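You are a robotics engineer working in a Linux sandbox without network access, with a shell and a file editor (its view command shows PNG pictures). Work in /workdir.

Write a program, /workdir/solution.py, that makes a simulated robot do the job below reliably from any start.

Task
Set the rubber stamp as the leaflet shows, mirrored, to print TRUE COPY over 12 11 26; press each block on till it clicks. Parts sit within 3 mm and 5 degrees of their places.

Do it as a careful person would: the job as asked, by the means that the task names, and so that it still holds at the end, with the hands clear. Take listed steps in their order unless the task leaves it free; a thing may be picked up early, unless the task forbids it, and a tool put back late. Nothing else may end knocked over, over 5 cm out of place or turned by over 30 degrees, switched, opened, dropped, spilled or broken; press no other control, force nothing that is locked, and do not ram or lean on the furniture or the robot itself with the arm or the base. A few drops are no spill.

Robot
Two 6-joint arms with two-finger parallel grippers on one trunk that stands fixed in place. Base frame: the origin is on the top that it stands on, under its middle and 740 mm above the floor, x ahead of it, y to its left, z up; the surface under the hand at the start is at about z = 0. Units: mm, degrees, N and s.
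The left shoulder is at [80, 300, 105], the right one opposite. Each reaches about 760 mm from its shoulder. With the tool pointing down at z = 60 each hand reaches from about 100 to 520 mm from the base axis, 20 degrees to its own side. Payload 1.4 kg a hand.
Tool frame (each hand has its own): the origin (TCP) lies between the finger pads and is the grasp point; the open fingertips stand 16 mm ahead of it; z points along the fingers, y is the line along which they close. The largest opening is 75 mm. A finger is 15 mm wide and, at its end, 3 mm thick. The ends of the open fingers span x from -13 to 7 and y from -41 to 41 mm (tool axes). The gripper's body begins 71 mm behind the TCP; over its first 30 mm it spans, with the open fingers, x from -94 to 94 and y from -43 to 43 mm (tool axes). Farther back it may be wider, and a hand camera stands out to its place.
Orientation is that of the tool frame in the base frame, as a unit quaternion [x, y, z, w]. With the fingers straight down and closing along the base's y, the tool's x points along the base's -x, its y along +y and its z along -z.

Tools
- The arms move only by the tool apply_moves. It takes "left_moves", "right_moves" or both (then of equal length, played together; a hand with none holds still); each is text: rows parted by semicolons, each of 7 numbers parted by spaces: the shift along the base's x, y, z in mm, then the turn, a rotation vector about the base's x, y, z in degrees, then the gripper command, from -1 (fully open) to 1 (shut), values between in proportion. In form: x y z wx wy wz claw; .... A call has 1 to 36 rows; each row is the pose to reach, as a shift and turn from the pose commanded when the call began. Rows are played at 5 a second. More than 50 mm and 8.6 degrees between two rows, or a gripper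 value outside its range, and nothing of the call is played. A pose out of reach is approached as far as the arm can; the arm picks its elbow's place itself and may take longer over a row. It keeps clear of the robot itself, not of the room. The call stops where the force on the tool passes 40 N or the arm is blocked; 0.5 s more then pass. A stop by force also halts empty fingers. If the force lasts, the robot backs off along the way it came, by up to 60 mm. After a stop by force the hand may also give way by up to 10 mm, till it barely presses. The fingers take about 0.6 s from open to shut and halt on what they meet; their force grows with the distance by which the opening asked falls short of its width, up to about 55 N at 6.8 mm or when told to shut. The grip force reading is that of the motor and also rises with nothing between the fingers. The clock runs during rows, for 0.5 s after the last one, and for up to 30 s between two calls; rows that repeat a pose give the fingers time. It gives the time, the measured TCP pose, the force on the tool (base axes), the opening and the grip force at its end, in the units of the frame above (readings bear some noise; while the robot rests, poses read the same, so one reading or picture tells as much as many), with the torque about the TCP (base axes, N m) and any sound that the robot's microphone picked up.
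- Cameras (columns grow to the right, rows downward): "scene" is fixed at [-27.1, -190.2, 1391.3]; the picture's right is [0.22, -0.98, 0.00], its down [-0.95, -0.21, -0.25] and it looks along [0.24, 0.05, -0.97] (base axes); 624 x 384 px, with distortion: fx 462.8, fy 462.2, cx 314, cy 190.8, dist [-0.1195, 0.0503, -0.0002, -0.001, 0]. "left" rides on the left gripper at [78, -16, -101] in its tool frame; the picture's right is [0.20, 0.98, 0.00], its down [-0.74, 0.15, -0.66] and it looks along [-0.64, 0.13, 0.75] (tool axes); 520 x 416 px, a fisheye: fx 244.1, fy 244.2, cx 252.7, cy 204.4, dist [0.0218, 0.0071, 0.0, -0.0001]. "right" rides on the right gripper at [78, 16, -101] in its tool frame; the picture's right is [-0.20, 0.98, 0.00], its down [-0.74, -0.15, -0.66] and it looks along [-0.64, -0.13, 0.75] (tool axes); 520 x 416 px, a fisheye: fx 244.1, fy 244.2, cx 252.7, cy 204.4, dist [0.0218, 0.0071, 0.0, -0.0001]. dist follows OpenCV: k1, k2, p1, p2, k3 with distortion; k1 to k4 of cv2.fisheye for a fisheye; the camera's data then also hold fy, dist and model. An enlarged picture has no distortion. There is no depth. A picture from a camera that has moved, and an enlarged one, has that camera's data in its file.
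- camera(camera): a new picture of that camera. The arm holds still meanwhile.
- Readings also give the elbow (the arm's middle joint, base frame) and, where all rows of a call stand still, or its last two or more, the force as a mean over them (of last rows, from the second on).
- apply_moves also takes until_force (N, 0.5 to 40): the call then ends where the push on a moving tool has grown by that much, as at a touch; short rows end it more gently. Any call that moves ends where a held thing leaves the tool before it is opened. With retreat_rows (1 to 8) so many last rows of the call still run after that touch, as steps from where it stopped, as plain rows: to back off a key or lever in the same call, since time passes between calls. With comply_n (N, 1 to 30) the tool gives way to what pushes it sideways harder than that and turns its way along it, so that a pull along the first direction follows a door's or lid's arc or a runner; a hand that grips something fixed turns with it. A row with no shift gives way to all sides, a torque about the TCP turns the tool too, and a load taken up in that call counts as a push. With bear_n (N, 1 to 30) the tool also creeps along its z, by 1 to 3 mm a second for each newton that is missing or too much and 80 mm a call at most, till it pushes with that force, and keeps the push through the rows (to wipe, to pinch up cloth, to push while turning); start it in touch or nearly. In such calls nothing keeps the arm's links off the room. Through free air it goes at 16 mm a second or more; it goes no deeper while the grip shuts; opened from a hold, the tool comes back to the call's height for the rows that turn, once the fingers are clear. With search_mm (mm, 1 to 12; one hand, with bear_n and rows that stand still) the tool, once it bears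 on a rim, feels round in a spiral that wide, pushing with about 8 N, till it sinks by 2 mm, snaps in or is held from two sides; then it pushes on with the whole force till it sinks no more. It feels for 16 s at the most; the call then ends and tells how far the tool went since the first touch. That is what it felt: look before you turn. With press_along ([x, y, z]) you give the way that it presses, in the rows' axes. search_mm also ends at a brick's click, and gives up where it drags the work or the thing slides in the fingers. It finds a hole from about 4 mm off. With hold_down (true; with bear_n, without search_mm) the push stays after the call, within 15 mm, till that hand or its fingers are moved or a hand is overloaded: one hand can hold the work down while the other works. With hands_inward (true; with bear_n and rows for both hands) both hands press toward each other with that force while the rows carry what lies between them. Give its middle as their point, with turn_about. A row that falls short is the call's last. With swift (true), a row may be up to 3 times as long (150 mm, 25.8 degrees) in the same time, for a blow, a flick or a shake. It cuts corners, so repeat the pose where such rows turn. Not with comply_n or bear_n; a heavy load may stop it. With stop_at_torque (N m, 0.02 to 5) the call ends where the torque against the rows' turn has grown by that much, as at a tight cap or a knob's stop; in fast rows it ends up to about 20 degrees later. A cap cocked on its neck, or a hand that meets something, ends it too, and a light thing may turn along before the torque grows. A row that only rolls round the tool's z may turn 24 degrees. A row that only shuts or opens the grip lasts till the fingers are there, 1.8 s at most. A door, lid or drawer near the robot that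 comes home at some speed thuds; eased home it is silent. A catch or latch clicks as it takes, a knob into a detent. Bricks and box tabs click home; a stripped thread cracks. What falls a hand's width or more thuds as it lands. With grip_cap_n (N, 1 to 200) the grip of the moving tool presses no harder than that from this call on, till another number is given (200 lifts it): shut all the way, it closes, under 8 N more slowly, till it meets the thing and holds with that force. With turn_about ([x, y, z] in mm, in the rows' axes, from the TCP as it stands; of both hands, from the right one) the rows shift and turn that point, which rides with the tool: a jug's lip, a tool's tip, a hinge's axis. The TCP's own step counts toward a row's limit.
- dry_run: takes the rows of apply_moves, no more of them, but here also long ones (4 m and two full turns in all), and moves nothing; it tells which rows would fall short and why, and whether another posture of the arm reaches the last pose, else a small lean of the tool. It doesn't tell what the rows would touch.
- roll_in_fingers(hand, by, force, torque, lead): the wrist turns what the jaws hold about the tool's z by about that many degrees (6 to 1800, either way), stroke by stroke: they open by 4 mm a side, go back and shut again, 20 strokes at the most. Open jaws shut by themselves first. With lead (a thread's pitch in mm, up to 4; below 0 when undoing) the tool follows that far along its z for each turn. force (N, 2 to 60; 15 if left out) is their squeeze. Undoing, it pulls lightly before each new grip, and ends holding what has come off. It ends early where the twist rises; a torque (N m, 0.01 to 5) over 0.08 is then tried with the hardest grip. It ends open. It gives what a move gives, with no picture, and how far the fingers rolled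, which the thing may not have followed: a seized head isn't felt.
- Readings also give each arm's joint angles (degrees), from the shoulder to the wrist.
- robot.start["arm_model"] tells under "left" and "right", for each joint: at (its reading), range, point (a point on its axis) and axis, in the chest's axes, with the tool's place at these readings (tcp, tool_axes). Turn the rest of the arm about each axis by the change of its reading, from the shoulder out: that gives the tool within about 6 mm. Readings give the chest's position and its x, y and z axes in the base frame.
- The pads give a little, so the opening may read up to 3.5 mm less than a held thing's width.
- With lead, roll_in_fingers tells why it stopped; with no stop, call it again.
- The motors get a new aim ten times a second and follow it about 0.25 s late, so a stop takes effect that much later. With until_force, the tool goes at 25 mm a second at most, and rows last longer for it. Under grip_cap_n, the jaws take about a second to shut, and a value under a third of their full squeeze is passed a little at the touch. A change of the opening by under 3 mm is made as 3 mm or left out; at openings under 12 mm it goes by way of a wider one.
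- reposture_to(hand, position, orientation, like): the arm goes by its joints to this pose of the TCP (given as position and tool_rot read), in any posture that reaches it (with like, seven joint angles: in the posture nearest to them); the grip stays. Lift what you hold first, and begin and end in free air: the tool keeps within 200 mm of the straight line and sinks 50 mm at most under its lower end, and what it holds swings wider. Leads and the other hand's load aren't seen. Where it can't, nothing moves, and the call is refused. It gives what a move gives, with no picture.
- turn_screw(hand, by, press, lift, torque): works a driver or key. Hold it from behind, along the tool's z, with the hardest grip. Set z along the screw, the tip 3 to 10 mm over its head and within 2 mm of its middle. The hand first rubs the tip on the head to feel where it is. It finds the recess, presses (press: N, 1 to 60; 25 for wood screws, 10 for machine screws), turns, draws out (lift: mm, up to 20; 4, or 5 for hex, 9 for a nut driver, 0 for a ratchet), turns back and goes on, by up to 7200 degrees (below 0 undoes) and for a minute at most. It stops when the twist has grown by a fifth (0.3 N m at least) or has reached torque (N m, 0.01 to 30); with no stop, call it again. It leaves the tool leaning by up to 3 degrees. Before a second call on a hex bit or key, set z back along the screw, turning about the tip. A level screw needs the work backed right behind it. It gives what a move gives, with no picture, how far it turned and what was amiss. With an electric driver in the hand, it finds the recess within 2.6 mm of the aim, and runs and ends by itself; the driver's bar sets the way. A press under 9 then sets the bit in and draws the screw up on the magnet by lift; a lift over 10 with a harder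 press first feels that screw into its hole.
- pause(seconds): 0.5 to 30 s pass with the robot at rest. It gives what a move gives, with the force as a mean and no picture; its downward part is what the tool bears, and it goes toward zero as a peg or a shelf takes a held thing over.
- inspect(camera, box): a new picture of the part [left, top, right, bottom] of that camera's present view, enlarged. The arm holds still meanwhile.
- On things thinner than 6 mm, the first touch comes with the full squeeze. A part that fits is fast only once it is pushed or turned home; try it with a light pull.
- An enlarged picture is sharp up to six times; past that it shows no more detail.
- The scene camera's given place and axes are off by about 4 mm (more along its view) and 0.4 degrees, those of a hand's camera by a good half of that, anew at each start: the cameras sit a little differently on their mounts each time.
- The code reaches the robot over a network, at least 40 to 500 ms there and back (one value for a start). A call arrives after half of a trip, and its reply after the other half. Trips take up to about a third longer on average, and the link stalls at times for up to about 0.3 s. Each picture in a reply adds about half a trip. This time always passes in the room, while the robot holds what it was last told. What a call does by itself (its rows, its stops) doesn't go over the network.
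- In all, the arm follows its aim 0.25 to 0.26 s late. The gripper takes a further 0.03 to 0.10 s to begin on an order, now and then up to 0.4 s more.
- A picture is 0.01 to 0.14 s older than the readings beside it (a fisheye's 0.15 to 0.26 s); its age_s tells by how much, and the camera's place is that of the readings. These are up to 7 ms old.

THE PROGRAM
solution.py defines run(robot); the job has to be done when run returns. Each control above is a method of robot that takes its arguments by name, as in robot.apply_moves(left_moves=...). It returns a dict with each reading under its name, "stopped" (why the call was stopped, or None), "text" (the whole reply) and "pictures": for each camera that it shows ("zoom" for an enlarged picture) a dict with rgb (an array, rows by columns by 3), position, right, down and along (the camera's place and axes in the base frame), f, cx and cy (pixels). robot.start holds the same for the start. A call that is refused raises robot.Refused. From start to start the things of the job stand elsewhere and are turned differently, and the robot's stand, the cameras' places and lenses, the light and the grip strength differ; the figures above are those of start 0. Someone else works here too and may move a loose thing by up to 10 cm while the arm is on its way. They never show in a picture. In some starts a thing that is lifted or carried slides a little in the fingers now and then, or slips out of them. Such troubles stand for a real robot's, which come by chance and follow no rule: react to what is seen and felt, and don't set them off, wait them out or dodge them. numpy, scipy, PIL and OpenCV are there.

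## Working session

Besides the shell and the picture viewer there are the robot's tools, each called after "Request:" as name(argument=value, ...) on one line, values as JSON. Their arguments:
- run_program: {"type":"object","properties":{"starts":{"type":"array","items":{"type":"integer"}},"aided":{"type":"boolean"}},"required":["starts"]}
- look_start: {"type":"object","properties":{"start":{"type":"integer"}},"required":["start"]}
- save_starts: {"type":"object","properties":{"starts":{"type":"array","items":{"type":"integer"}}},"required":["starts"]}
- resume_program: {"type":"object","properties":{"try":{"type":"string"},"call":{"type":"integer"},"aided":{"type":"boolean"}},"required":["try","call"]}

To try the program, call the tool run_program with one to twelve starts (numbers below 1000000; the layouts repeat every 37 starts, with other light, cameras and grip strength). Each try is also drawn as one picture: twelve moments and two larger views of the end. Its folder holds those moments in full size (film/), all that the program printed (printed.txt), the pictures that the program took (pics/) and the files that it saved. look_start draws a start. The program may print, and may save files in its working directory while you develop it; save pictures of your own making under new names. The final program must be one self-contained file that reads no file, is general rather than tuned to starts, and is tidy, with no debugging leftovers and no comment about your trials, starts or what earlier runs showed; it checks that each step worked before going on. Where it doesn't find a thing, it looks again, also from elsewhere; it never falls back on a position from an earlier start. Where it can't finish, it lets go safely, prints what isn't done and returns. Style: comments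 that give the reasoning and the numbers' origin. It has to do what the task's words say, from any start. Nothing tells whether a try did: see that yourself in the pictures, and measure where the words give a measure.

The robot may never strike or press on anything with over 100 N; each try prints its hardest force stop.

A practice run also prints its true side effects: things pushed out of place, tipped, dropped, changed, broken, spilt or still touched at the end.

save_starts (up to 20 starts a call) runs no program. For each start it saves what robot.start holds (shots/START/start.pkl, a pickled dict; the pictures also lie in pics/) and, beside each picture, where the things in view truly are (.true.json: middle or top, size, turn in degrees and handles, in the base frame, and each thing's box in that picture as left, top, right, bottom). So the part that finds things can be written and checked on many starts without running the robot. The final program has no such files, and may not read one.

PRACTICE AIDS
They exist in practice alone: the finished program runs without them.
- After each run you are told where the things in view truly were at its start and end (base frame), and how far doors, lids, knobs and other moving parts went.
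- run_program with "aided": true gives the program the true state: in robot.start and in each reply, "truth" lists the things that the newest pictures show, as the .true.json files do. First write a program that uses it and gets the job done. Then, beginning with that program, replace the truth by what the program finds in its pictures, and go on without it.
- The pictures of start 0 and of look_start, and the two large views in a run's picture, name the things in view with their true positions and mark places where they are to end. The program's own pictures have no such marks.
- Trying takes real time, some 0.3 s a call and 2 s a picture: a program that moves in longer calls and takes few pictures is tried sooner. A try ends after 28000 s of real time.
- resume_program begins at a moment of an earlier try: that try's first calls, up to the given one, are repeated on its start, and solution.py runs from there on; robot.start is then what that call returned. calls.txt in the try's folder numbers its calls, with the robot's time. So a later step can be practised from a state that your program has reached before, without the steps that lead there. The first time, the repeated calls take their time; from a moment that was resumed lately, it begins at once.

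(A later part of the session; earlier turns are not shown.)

```bash
cd /workdir/dev; cat p7_job.py; cat wrap.py
```

```text
# ------------------------------------------------------------------------------------------------
# The job
# ------------------------------------------------------------------------------------------------

CELLS = grid(np.arange(-125, 726, 25), np.arange(-675, 676, 25), [0])   # the table within reach
CELLS = CELLS[np.abs(norm(np.abs(CELLS[:, :2] - [ARM_ROOT[0], 0]) + [0, ARM_ROOT[1]]) - 350) < 290]
GAP = 16 - 2 * BLOCK[0]         # between neighbours in a word
# A push fit takes up to 25 N, and friction keeps back 3 to 5. More than is needed could unseat the mount.
PRESS_FORCES = (14, 19, 23, 26, 29, 31)
WIDE = (100, 0, 410, 310)       # the part of a hand camera's picture that the gripper leaves free


def catch(offset):
    """How likely the socket is to slip over its stud from so far off: it does from about 1 mm."""
    return 0.9 * np.exp(-(np.abs(offset) ** 3).sum(-1))


class Job:
    def __init__(self, robot):
        self.robot = robot
        self.room, self.calibration = Room(), Calibration()
        self.arms = [Arm(robot, side, self.calibration, self.room) for side in SIDES]
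        self.arms[0].other, self.arms[1].other = self.arms[::-1]
        self.unseen = np.ones(len(CELLS))           # falls each time a cell has been in view
        self.bare = np.zeros(len(CELLS), bool)      # the cell has shown the table's colour
        self.interest = np.ones(len(CELLS))
        self.current = None                         # the block that is being worked on
        self.searches = 0                           # wide looks since a block was last lost

    # Getting to know the room

    def scene(self):
        rows, columns = self.robot.start['pictures']['scene']['rgb'].shape[:2]
        picture = self.robot.inspect(camera='scene', box=[0, 0, columns, rows])['pictures']['zoom']
        view = View(picture, camera_pose(picture))
        view.covered = draw_balls(view, MAST[:-3, :3], MAST[:-3, 3], 3)
        for arm in self.arms:
            centres, radii = arm.balls(arm.q, arm.width)
            view.covered |= draw_balls(view, centres[:len(LIMBS)], radii[:len(LIMBS)], 8)
            view.covered |= draw_hand(view, arm.side, arm.T, arm.width, 12)
        return view

    def find_stand(self):
        """Finds mount and leaflet roughly. The arms hide much, so it looks before and after they draw back."""
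        views = [self.scene()]
        for arm in self.arms:
            arm.learn_fingertips()
            arm.travel(REST)
        views.append(self.scene())
        for group in (views, *([arm] for arm in self.arms)):
            if group is not views:
                group = [group[0].picture((52, 0, 468, 416))]
            mount, score = find_mount(group)
            note('mount', mount[:3, 3], yaw_of(mount), score) #dev
            # The leaflet stands some 300 mm behind one of the mount's long sides and faces it.
            sides = [mount, mount @ pose(spin(2, 180))]
            found = [find_leaflet(group, (*place(T, [0, 310, 0])[:2], yaw_of(T)), (132, 132, 32)) for T in sides]
            k = int(found[1][1] > found[0][1])
            note('leaflet', found[k][0][:3, 3], yaw_of(found[k][0]), found[k][1]) #dev
            if score > 0.1 and found[k][1] > 0.35:
                self.room.mount, self.room.leaflet = sides[k], found[k][0]
                self.calibration.guess_mount(sides[k])
                return
        raise Trouble('the mount and its leaflet were not found')

    def calibrate(self, arm):
        """Looks at the studs from postures that differ as much as may be in the wrist."""
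        used, good = [], 0
        while good < 4 and len(used) < 8:
            q, costs = viewpoints(arm, self.room.mount[:3, 3], (90, 140, 200, 270), 35 if good < 2 else 20)
            if not len(q):
                break
            spread = norm((q[:, None] - np.array(used or [REST])) * [1, 1, 1, 1.5, 1.5, 0.5]).min(1)
            used.append(q[np.argmin(costs - (np.minimum(spread, 70) / 25 if used else 0))])
            arm.travel(used[-1])
            doubt = 8 if good > 1 else 20 if good else 44
            view = arm.zoom(place(self.room.mount, CORNERS * [*PLATE + doubt, 0]))
            mount = search_studs(view, self.room.mount)
            if mount is None:
                continue
            for _ in range(2):
                fit = fit_mount(view, mount, self.room.filled, (20, 20, 20, 6, 6, 6))
                mount = fit.T
            note('calib', arm.side, used[-1], round(fit.support, 2), round(fit.length)) #dev
            if fit.support > 0.6:
                if (inv(self.room.mount) @ mount)[0, 0] < 0:
                    self.calibration.guess_mount(flat(*mount[:2, 3], yaw_of(mount)))
                good += arm.learn_mount(view, fit)[1]
        note('calibrated', arm.side, self.calibration.x[Calibration.FIRST[arm.side]:][:16], self.calibration.x[-3:]) #dev
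        return good

    def obstacles(self):
        leaflet = [(self.room.leaflet @ SHEET @ pose(p=(0, 148, 0)), np.array([215, 152, 5.0])),
                   (self.room.leaflet, np.array([215, 100, 8.0]))]
        return self.room.stand_boxes() + leaflet + [(pose(p=arm.root), np.array([45, 45, 105.0])) for arm in self.arms]

    def sweep(self, view):
        """Brings the list of loose blocks up to date with a view; gives the patch of each that it shows."""
        room = self.room
        known = view.outline(place(room.leaflet, LEAFLET), 4 * view.scale(room.leaflet[:3, 3]))
        known |= view.outline(place(room.mount, grid([-79, 79], [-37, 37], [0, 20])))
        known |= draw_balls(view, MAST[:8, :3], MAST[:8, 3], 0)
        seen = view.shows(CELLS, 10) & (norm(CELLS - view.eye) < 620) & ~hidden(view.eye, CELLS + UP, self.obstacles())
        self.unseen[seen] *= 0.15
        self.bare[seen] |= view.sample(view.table, view.pixels(CELLS[seen])) > 0.5
        patches = {}
        for point, pixels in find_blobs(view, block_mask(view) & ~known):
            ring = cv2.dilate(pixels.astype(np.uint8), np.ones((9, 9))).astype(bool) & ~pixels & ~view.covered
            border = pixels[[0, -1]].any() or pixels[:, [0, -1]].any()
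            if border or view.table[ring].mean() < 0.25 or norm(CELLS - point).min() > 40 or norm(point - view.eye) > 650:
                continue
            loose = [b for b in room.blocks if b not in patches and norm(b.at - point) < 20]
            block = min(loose, key=lambda b: norm(b.at - point), default=None)
            if block is None:
                block = Block(point)
                room.blocks.append(block)
                note('   new block', point) #dev
            elif not block.known:
                block.T[:3, 3] = point
            patches[block] = pixels
        for block in [b for b in room.blocks if b not in patches]:
            probes = block.at + 5 * CORNERS
            if view.shows(probes, 4).all() and view.sample(view.table, view.pixels(probes)).mean() > 0.8:
                note('   block gone', block.at, block.glyph) #dev
                self.forget(block)
        return patches

    def forget(self, block):
        """A block is not where it was. It will not be far, so the search starts anew from there."""
        if block in self.room.blocks:
            self.room.blocks.remove(block)
        self.unseen[:] = np.maximum(self.unseen, np.exp(-(norm(CELLS - block.at) / 250) ** 2))
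        self.interest = 0.02 + np.exp(-(norm(CELLS - block.at) / 150) ** 2)
        self.searches = 0

    def missing(self):
        return len(PLACES) - len(self.room.filled) - len(self.room.blocks)

    def survey(self):
        """One more wide look, from where it shows most of the table that has not been seen."""
        best = (0, None, None)
        weights = self.unseen * self.interest
        for arm in self.arms:
            q = np.array([(swing, *posture, 90, roll) for swing in range(-100, 141, 20) for roll in (-90, 0, 90)
                          for posture in ((-32, 68, 80), (-8, 75, 82), (18, 92, 82), (40, 118, 60))], float)
            q = q[arm.clearance(q) > 25]
            for angles, camera in zip(q, arm.forward(q) @ arm.eye):
                pixels = lens_pixels(arm.lens, place(inv(camera), CELLS))
                shown = np.nonzero((np.abs(pixels - [255, 110]) < [140, 100]).all(1) & (norm(CELLS - camera[:3, 3]) < 560))[0]
                gain = weights[shown][~hidden(camera[:3, 3], CELLS[shown] + UP, self.obstacles())].sum()
                gain /= 1 + np.abs(angles - arm.q).max() / 400
                if gain > best[0]:
                    best = gain, arm, angles, shown
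        gain, arm, angles, shown = best
        note('survey', arm.side, angles, round(gain, 1), 'missing', self.missing()) #dev
        self.unseen[shown] *= 0.7
        self.searches += 1
        arm.travel(angles)
        view = arm.picture(WIDE)
        self.sweep(view)
        return view

    def get_ready(self):
        self.find_stand()
        for arm in sorted(self.arms, key=lambda arm: norm(arm.root - self.room.mount[:3, 3])):
            self.calibrate(arm)
        self.interest = 0.05 + np.exp(-(norm(CELLS - self.room.mount[:3, 3]) / 330) ** 2)
        self.place_leaflet()

    def place_leaflet(self):
        """The scene camera's error leaves the leaflet 30 mm in doubt; a calibrated hand camera does better."""
        leaflet = self.room.leaflet
        for arm in sorted(self.arms, key=lambda arm: -np.abs(arm.q - REST).max()):
            q = np.array([(swing, shoulder, 85, 60, 90, 0) for swing in range(-40, 81, 10) for shoulder in (-30, -10)], float)
            q = q[arm.clearance(q) > 40]
            offs = [np.abs(lens_pixels(arm.lens, place(inv(camera) @ leaflet, LEAFLET)) - [255, 130]).max()
                    for camera in arm.forward(q) @ arm.eye]
            if len(q):
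                arm.travel(q[np.argmin(offs)])
                view = arm.picture(WIDE)
                found, score = find_leaflet([view], (*leaflet[:2, 3], yaw_of(leaflet)), (48, 48, 8))
                note('leaflet', found[:3, 3], yaw_of(found), score) #dev
                if score > 0.35:
                    self.room.leaflet = found
                    self.sweep(view)
                    return

    # Handling one block

    def look_at(self, block):
        """Measures how a block lies, and reads its glyph if that is up."""
        options = []
        for arm in self.arms:
            q, costs = viewpoints(arm, block.at, (55, 90, 140, 200), 10)
            reach = norm(block.at[:2] - arm.root[:2])
            costs = costs + np.abs(q - arm.q).max(1, initial=0) / 120 + abs(reach - 300) / 200
            costs += min(block.failures, 3) * CHANCE.random(len(q))     # after a failure, from another side
            options += [(cost, arm, angles) for cost, angles in zip(costs, q)]
        if not options:
            raise Trouble('a block cannot be looked at')
        _, arm, angles = min(options, key=lambda option: option[0])
        arm.travel(angles)
        view = arm.zoom(block.at + CORNERS * [42, 42, 10])
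        patches = self.sweep(view)
        if block not in patches:
            if block in self.room.blocks:
                raise Trouble('a block is not plain to see')
            return
        fit = resting_block(view, patches[block])
        if fit is None:
            raise Trouble('how a block lies is not plain')
        block.T, block.known, block.glyph = arm.learn_table(view, fit), True, None
        note('look', arm.side, block.at, 'up', block.T[2, :3]) #dev
        if block.upright:
            reading = read_glyph(view, block.T)
            if reading is None:
                block.known = False
                raise Trouble('a glyph cannot be read')
            block.glyph, block.T = reading

    def confirm(self, arm, block):
        """From just over the grip: the block is still there, turned as it was, with the glyph that was read."""
        view = arm.zoom(block.at + CORNERS * [34, 34, 12])
        self.sweep(view)
        if block not in self.room.blocks:
            raise Trouble('a block has been moved')
        boxes = [box for b in self.room.blocks if b is not block for box in block_boxes(b.T)] + self.room.stand_boxes()
        if hidden(view.eye, place(block.T, CORNERS * BLOCK * 0.8), boxes).mean() > 0.4:
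            note('   hidden from the hover') #dev
            return      # from here it is behind something, so the last look has to do
        fit = fit_block(view, block.T, on_face(block.T, 3, 4, 1.5, 1), 7.0, boxes)
        note('   confirm', round(fit.support, 2), round(fit.length), round(face_doubt(view, fit.T, boxes), 2), twist(inv(block.T) @ fit.T)) #dev
        plain = fit.support > 0.6 and fit.length > 30 and face_doubt(view, fit.T, boxes) < 0.9
        reading = read_glyph(view, fit.T) if plain and block.glyph else None
        if not plain or reading and (reading[0] != block.glyph or apart(reading[1], fit.T)[1] > 90):
            block.known = False
            raise Trouble('a block is no longer as it was seen')
        block.T = arm.learn_table(view, fit)

    def pick(self, block, grip):
        arm = grip.arm
        arm.travel(arm.inverse(shifted(block.T @ grip.T, HOVER * UP)))
        self.confirm(arm, block)
        if grip.clearance(block.T, block)[0] < min(grip.room, 0) - 2.5:
            raise Trouble('something is in the way of the fingers')
        goal = block.T @ grip.T
        arm.slide(shifted(goal, HOVER * 0.6 * UP), goal, step=10)
        if arm.settle(TIP, place(goal, TIP), 1.7) > 5:
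            block.known = False
            raise Trouble('the fingers did not get down round a block')
        arm.fingers(0.0)
        in_hand = squared(inv(arm.T) @ block.T)
        note('   gripped', twist(inv(goal) @ arm.T), round(arm.width - block_width(in_hand), 1)) #dev
        if not block_width(in_hand) - 2.5 < arm.width < grip.width + 0.5:      # the pads give by about 1 mm
            block.known = False
            raise Trouble('the fingers did not close on a block as they should')
        if arm.width > block_width(in_hand) + 0.5:      # taken askew, it has stayed so
            in_hand[:3, :3] = (inv(arm.T) @ block.T)[:3, :3]
        arm.load, arm.held, arm.origin = block, inv(arm.eye) @ in_hand, arm.T
        self.room.blocks.remove(block)
        arm.rise()

    def measure_load(self, arm, view):
        """The block may have slid between the fingers, so it is measured where it is held.

        Gives the covariance of its x and y. If it is too much in the shade, it counts as held where it was taken.
        """
        in_hand = squared(arm.eye @ arm.held)
        boxes = [self.room.type_boxes()[k] for k in self.room.filled]
        fit = fit_block(view, arm.T @ in_hand, on_face(spin(0, 90) @ in_hand[:3, :3], 2, 3, 0.7, 1.2), 5.0, boxes)
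        note('   held', round(fit.support, 2), round(fit.length), twist(inv(arm.T @ in_hand) @ fit.T), np.sqrt(np.diag(fit.covariance))) #dev
        if fit.support < 0.68 or fit.length < 18 or arm.width > block_width(in_hand) + 0.5:
            return np.diag([5.0, 0.5])
        arm.held = inv(arm.T @ arm.eye) @ fit.T
        return fit.covariance[:2, :2]

    def let_go(self, arm, rest):
        block, arm.load = arm.load, None
        block.T, block.known = rest, False
        self.room.blocks.append(block)
        arm.fingers(OPEN)
        arm.rise()

    def put_down(self, arm, tool, rest):
        """Lets the load go from this pose of the tool, but as low as it must be to touch the table."""
        arm.travel(arm.inverse(shifted(tool, HOVER * UP)))
        view = arm.zoom(np.concatenate([place(arm.T, TIP + 16 * CORNERS), rest[:3, 3] + CORNERS * [28, 28, 8]]))
        self.measure_load(arm, view)
        view.covered |= view.outline(place(arm.carried, CORNERS * (BLOCK + 4)))
        self.sweep(view)
        if any(norm(block.at - rest[:3, 3]) < 22 for block in self.room.blocks):
            raise Trouble('the place for a block is no longer free')
        put = tool @ inv(arm.grip)
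        goal = shifted(tool, np.clip(on_table(put[:3, :3])[2, 3] - put[2, 3], -3, 15) * UP)
        arm.slide(shifted(goal, 5 * UP))
        arm.slide(shifted(goal, -1.0 * UP), step=4)
        note('   down', (arm.T - goal)[:3, 3], 'up', arm.carried[2, :3]) #dev
        self.let_go(arm, rest)

    def put_back(self, arm):
        """Puts the load down as it was taken, in its old place or the nearest free one."""
        block = arm.load
        grip = Grip(arm, inv(block.T) @ arm.origin)
        shifts = np.pad(self.spots(block) - block.at[:2], ((0, 0), (0, 1)))
        rests = shifted(block.T, shifts[np.argsort(norm(shifts))[:120]])
        gaps = norm(rests[:, None, :3, 3] - np.array([b.at for b in self.room.blocks] + [1e4 * UP])).min(1)
        costs = (norm(rests[:, :3, 3] - block.at) + 20 * np.maximum(2 - grip.clearance(rests, None), 0)
                 + 1000 * ((gaps < 24) | (grip.joint_room(rests) < 3)) + 15 * block.failures * CHANCE.random(len(rests)))
        self.put_down(arm, rests[costs.argmin()] @ grip.T, rests[costs.argmin()])

    # Setting a block

    def see_mount(self, arm, index, boxes):
        """A picture of the fingers and of the mount round one place, and the mount's pose as it shows it."""
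        room = self.room
        around = place(room.mount, np.clip(STUDS[index] * [1, 0, 0] + CORNERS * [45, 30, 0], -70, 70) + 8 * UP)
        view = arm.zoom(np.concatenate([around, place(arm.T, TIP + 13 * CORNERS)]))
        fit = fit_mount(view, room.mount, room.filled, (2.5, 2.5, 2, 0.7, 0.7, 0.9), 7.0, boxes)
        note('   mount', round(fit.support, 2), round(fit.length), twist(inv(room.mount) @ fit.T), np.sqrt(np.diag(fit.covariance))) #dev
        if fit.support < 0.5 or fit.length < 60:
            raise Trouble('the mount is not plain to see')
        self.calibration.loosen_mount()
        return view, arm.learn_mount(view, fit)[0]

    def offer(self, arm, index, aside):
        """Steers the load from over its place to 4 mm over its stud. Gives that place's pose and the doubt about it.

        It goes down so many mm aside, clear of its neighbour, and only then moves up to it.
        """
        arm.travel(arm.inverse(self.room.mount @ shifted(seat(index), [-aside, 0, 36]) @ arm.grip))
        view, mount = self.see_mount(arm, index, block_boxes(arm.carried))
        before = arm.carried #dev
        doubt = self.measure_load(arm, view) + np.eye(2)
        home = mount @ seat(index)
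        grip = Grip(arm, arm.grip)
        note('   off', twist(inv(home) @ arm.carried), 'tip', place(arm.grip, TIP), 'reach', round(finger_reach(arm.grip), 1)) #dev
        self.info = dict(index=index, side=arm.side, eye=place(inv(arm.carried), view.eye), prior=twist(inv(arm.carried) @ before), cov=doubt, call=len(_LOG), pecks=[]) #dev
        if grip.joint_room(home, 9) < 1 or grip.clearance(home, None, (25,))[0] < -3 \
                or aside and finger_reach(arm.grip) > 9 + arm.load.failures:
            raise Trouble('the block sits badly in the fingers')
        arm.slide(*(home @ pose(p=(-x, 0, z)) @ arm.grip for x, z in ((aside, 25), (aside, 11), (aside / 7, 10))), step=6)
        return home, doubt

    def peck(self, arm, home, aim):
        """Sets the load down lightly at an aim in its place's frame. Gives from where, and at what height it rests."""
        foot = place(inv(arm.grip), -BLOCK[2] * UP)
        arm.settle(foot, place(home, [*aim, -BLOCK[2]])[:2], 0.4, WRIST)
        above = place(inv(home) @ arm.T, foot) + BLOCK[2] * UP
        arm.dip(above[2] + 1)
        note('   peck', aim, above, place(inv(home) @ arm.T, foot) + BLOCK[2] * UP, arm.force) #dev
        self.info['pecks'].append((aim, above, place(inv(home) @ arm.T, foot) + BLOCK[2] * UP, twist(inv(home) @ arm.carried))) #dev
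        return above[:2], place(inv(home) @ arm.T, foot)[2] + BLOCK[2]

    def press(self, arm):
        """Presses harder and harder till there is a click, and eases off again."""
        touching, middle = arm.q, inv(arm.grip)[:3, 3]
        for force in PRESS_FORCES:
            if not arm.clicked:
                arm.bear(middle, force)
                note('   bear', force, arm.force, place(arm.T, middle) - place(arm.forward(touching), middle)) #dev
                self.info['force'] = force #dev
        arm.ease(touching)

    def fit_on(self, arm, index, aside):
        """Feels for the stud, at the likeliest spots first, and presses the load on it."""
        home, doubt = self.offer(arm, index, aside)
        spots = grid(np.arange(-7, 7.1, 0.5), np.arange(-4, 4.1, 0.5))
        chance = (1 + (spots @ np.linalg.inv(doubt) * spots).sum(1) / 6) ** -4
        heights, level = [], 4.2
        for _ in range(12):
            aim = spots[np.argmax(catch(spots[:, None] - spots) @ chance)]
            at, height = self.peck(arm, home, aim)
            # On the stud's top a block is 6 mm above its place; with its socket over the stud, about 2.
            heights.append(height)
            if not arm.clicked and height < max(level, np.median(heights) - 2.5):
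                self.press(arm)
                level = min(level, height - 2.5 * (len(heights) > 3))
            if arm.clicked:
                return
            if height > 14:
                break           # it has come down on its neighbour
            chance *= (1 - catch(spots - at)) * (1 - 0.3 * catch(spots - aim))
            if aside:
                # The block cannot have been inside its neighbour; if it fell short, it may well have met it.
                overlap = at[0] - spots[:, 0] - GAP
                chance *= 1 - 0.9 * ramp(overlap, 0.5, 1.5)
                if aim[0] - at[0] > 0.8:
                    chance *= 0.15 + np.exp(-(overlap / 0.8) ** 2)
            arm.dip(height - 12)
        arm.rise()

    def leave_set(self, arm):
        """Lets go of a block that has clicked, before any other move: the mount would come up with it."""
        arm.load, arm.clicked = None, False
        self.room.filled.add(len(self.room.filled))
        arm.fingers(OPEN)

    def set_block(self, block, grip, index):
        arm, room = grip.arm, self.room
        self.pick(block, grip)
        for aside in (6, 9):
            if not arm.clicked:
                self.fit_on(arm, index, aside * has_neighbour(index))
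        if not arm.clicked:
            raise Trouble('a block did not go on its stud')
        self.info['seated'] = twist(inv(room.mount @ seat(index)) @ arm.carried) #dev
        self.leave_set(arm)
        arm.rise()
        note('SET', index, block.glyph, grip.arm.side, grip.heading, grip.lean, 'pecks', len(self.info['pecks']), 'force', self.info.get('force', 0)) #dev
        _SETS.append(dict(self.info, lean=grip.lean, heading=grip.heading)) #dev
        others = [room.type_boxes()[k] for k in room.filled - {index}] #dev
        view, mount = self.see_mount(arm, index, []) #dev
        fit = fit_block(view, mount @ seat(index), (0.7, 0.7, 3, 2, 2, 2), 4.0, others) #dev
        note('   after', round(fit.support, 2), round(fit.length), twist(inv(mount @ seat(index)) @ fit.T)) #dev

    # The whole

    def spots(self, block):
        """Places on the table with bare table all round them."""
        bare = CELLS[self.bare, :2]
        ringed = (norm(bare[:, None] - bare) < 40).sum(1) >= 8
        return np.concatenate([bare[ringed & (bare[:, 0] > 90)], [block.at[:2]]])

    def advance(self):
        """One step toward filling the next place."""
        room, index = self.room, len(self.room.filled)
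        blocks = [b for b in room.blocks if b.glyph == PLACES[index][0]] or [b for b in room.blocks if b.glyph is None]
        if self.missing() > 0 and self.searches < (10 if blocks else 30):
            self.survey()
            return
        if not blocks:
            for block in room.blocks:
                block.known, block.glyph = False, None
            self.searches, self.unseen[:] = 0, 1
            raise Trouble(f'no block with the {PLACES[index][0]} was found')
        self.current = block = min(blocks, key=lambda b: (b.failures, b is not self.current, b.at[1]))
        if not block.known:
            self.look_at(block)
            return
        final = setting_grips(self.arms, room.mount, index)
        grips = usable(final, block) if block.glyph else []
        if grips:
            self.set_block(block, grips[block.failures // 2 % len(grips)], index)
            return
        plan = plan_carry(self.arms, block, self.spots(block), final)
        if plan is None:
            block.known = False
            raise Trouble('there is no way to take a block')
        grip, put, rest = plan
        self.pick(block, grip)
        self.put_down(grip.arm, put @ grip.T, rest)

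    def recover(self):
        """Leaves both hands empty, open and clear of things."""
        for arm in self.arms:
            if arm.load is not None:
                arm.fingers(0.0)
                if arm.clicked:
                    self.leave_set(arm)
                elif arm.width < 10:    # it has slipped out
                    note('LOST', arm.T[:3, 3], place(inv(self.room.mount), arm.T[:3, 3])) #dev
                    arm.load.T = flat(*arm.T[:2, 3], 0)
                    self.forget(arm.load)
                    arm.load = None
            if arm.load is None and arm.opening != OPEN:
                arm.fingers(OPEN)
            for _ in range(2):
                if arm.among_things():
                    arm.rise()
            arm.fall_in_step()
            if arm.load is not None:
                self.put_back(arm)

    def work(self):
        """Goes on till all is set, or till 25 steps have failed since a block was last set."""
        troubles, shaken = [], False
        while len(self.room.filled) < len(PLACES):
            if len(_LOG) > 1500: raise Trouble('too many calls') #dev
            try:
                if shaken:
                    self.recover()
                shaken = False
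                self.advance()
            except Trouble as trouble:
                note('TROUBLE', trouble) #dev
                troubles.append(len(self.room.filled))
                shaken = True
                if self.current is not None:
                    self.current.failures += 1
                if troubles.count(troubles[-1]) > 25:
                    raise


def run(robot):
    job = Job(robot)
    try:
        job.get_ready()
        job.work()
    except Trouble as trouble:
        print('Not done:', trouble, len(job.room.filled))
        job.recover()
    for arm in job.arms:
        arm.travel(REST)


# ---- development only
import pickle, time, traceback
np.set_printoptions(precision=2, suppress=True, linewidth=220)
_LOG = []
_NOTES = []; _SETS = []
def note(*a):
    _NOTES.append(' '.join(str(x) for x in ('[%d]' % len(_LOG), *a)))
    if _ECHO: print(_NOTES[-1])
_ECHO = False
class Recorder:
    def __init__(s, robot):
        s.robot = robot; s.start = robot.start; s.Refused = robot.Refused
    def __getattr__(s, name):
        def call(**kw):
            r = getattr(s.robot, name)(**kw)
            light = dict(r)
            if r.get('pictures'):
                light['pictures'] = {k: dict(p, rgb=cv2.imencode('.png', np.ascontiguousarray(p['rgb']))[1].tobytes()) for k, p in r['pictures'].items()}
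            _LOG.append((name, kw, light))
            if r.get('heard'): note('   HEARD', r['heard'])
            return r
        return call
_run = run
def run(robot):
    global _ECHO
    _ECHO = type(robot).__name__ == 'Replay'
    t = time.time()
    try: _run(Recorder(robot))
    except Exception: note(traceback.format_exc()); print(traceback.format_exc()[-600:])
    finally:
        if type(robot).__name__ != 'Replay': pickle.dump((robot.start, _LOG), open('log.pkl', 'wb')); pickle.dump(_SETS, open('sets.pkl', 'wb')); open('notes.txt', 'w').write('\n'.join(_NOTES) + '\n')
        print('calls', len(_LOG), 'real s', round(time.time() - t), 'cpu', round(time.process_time()))
```

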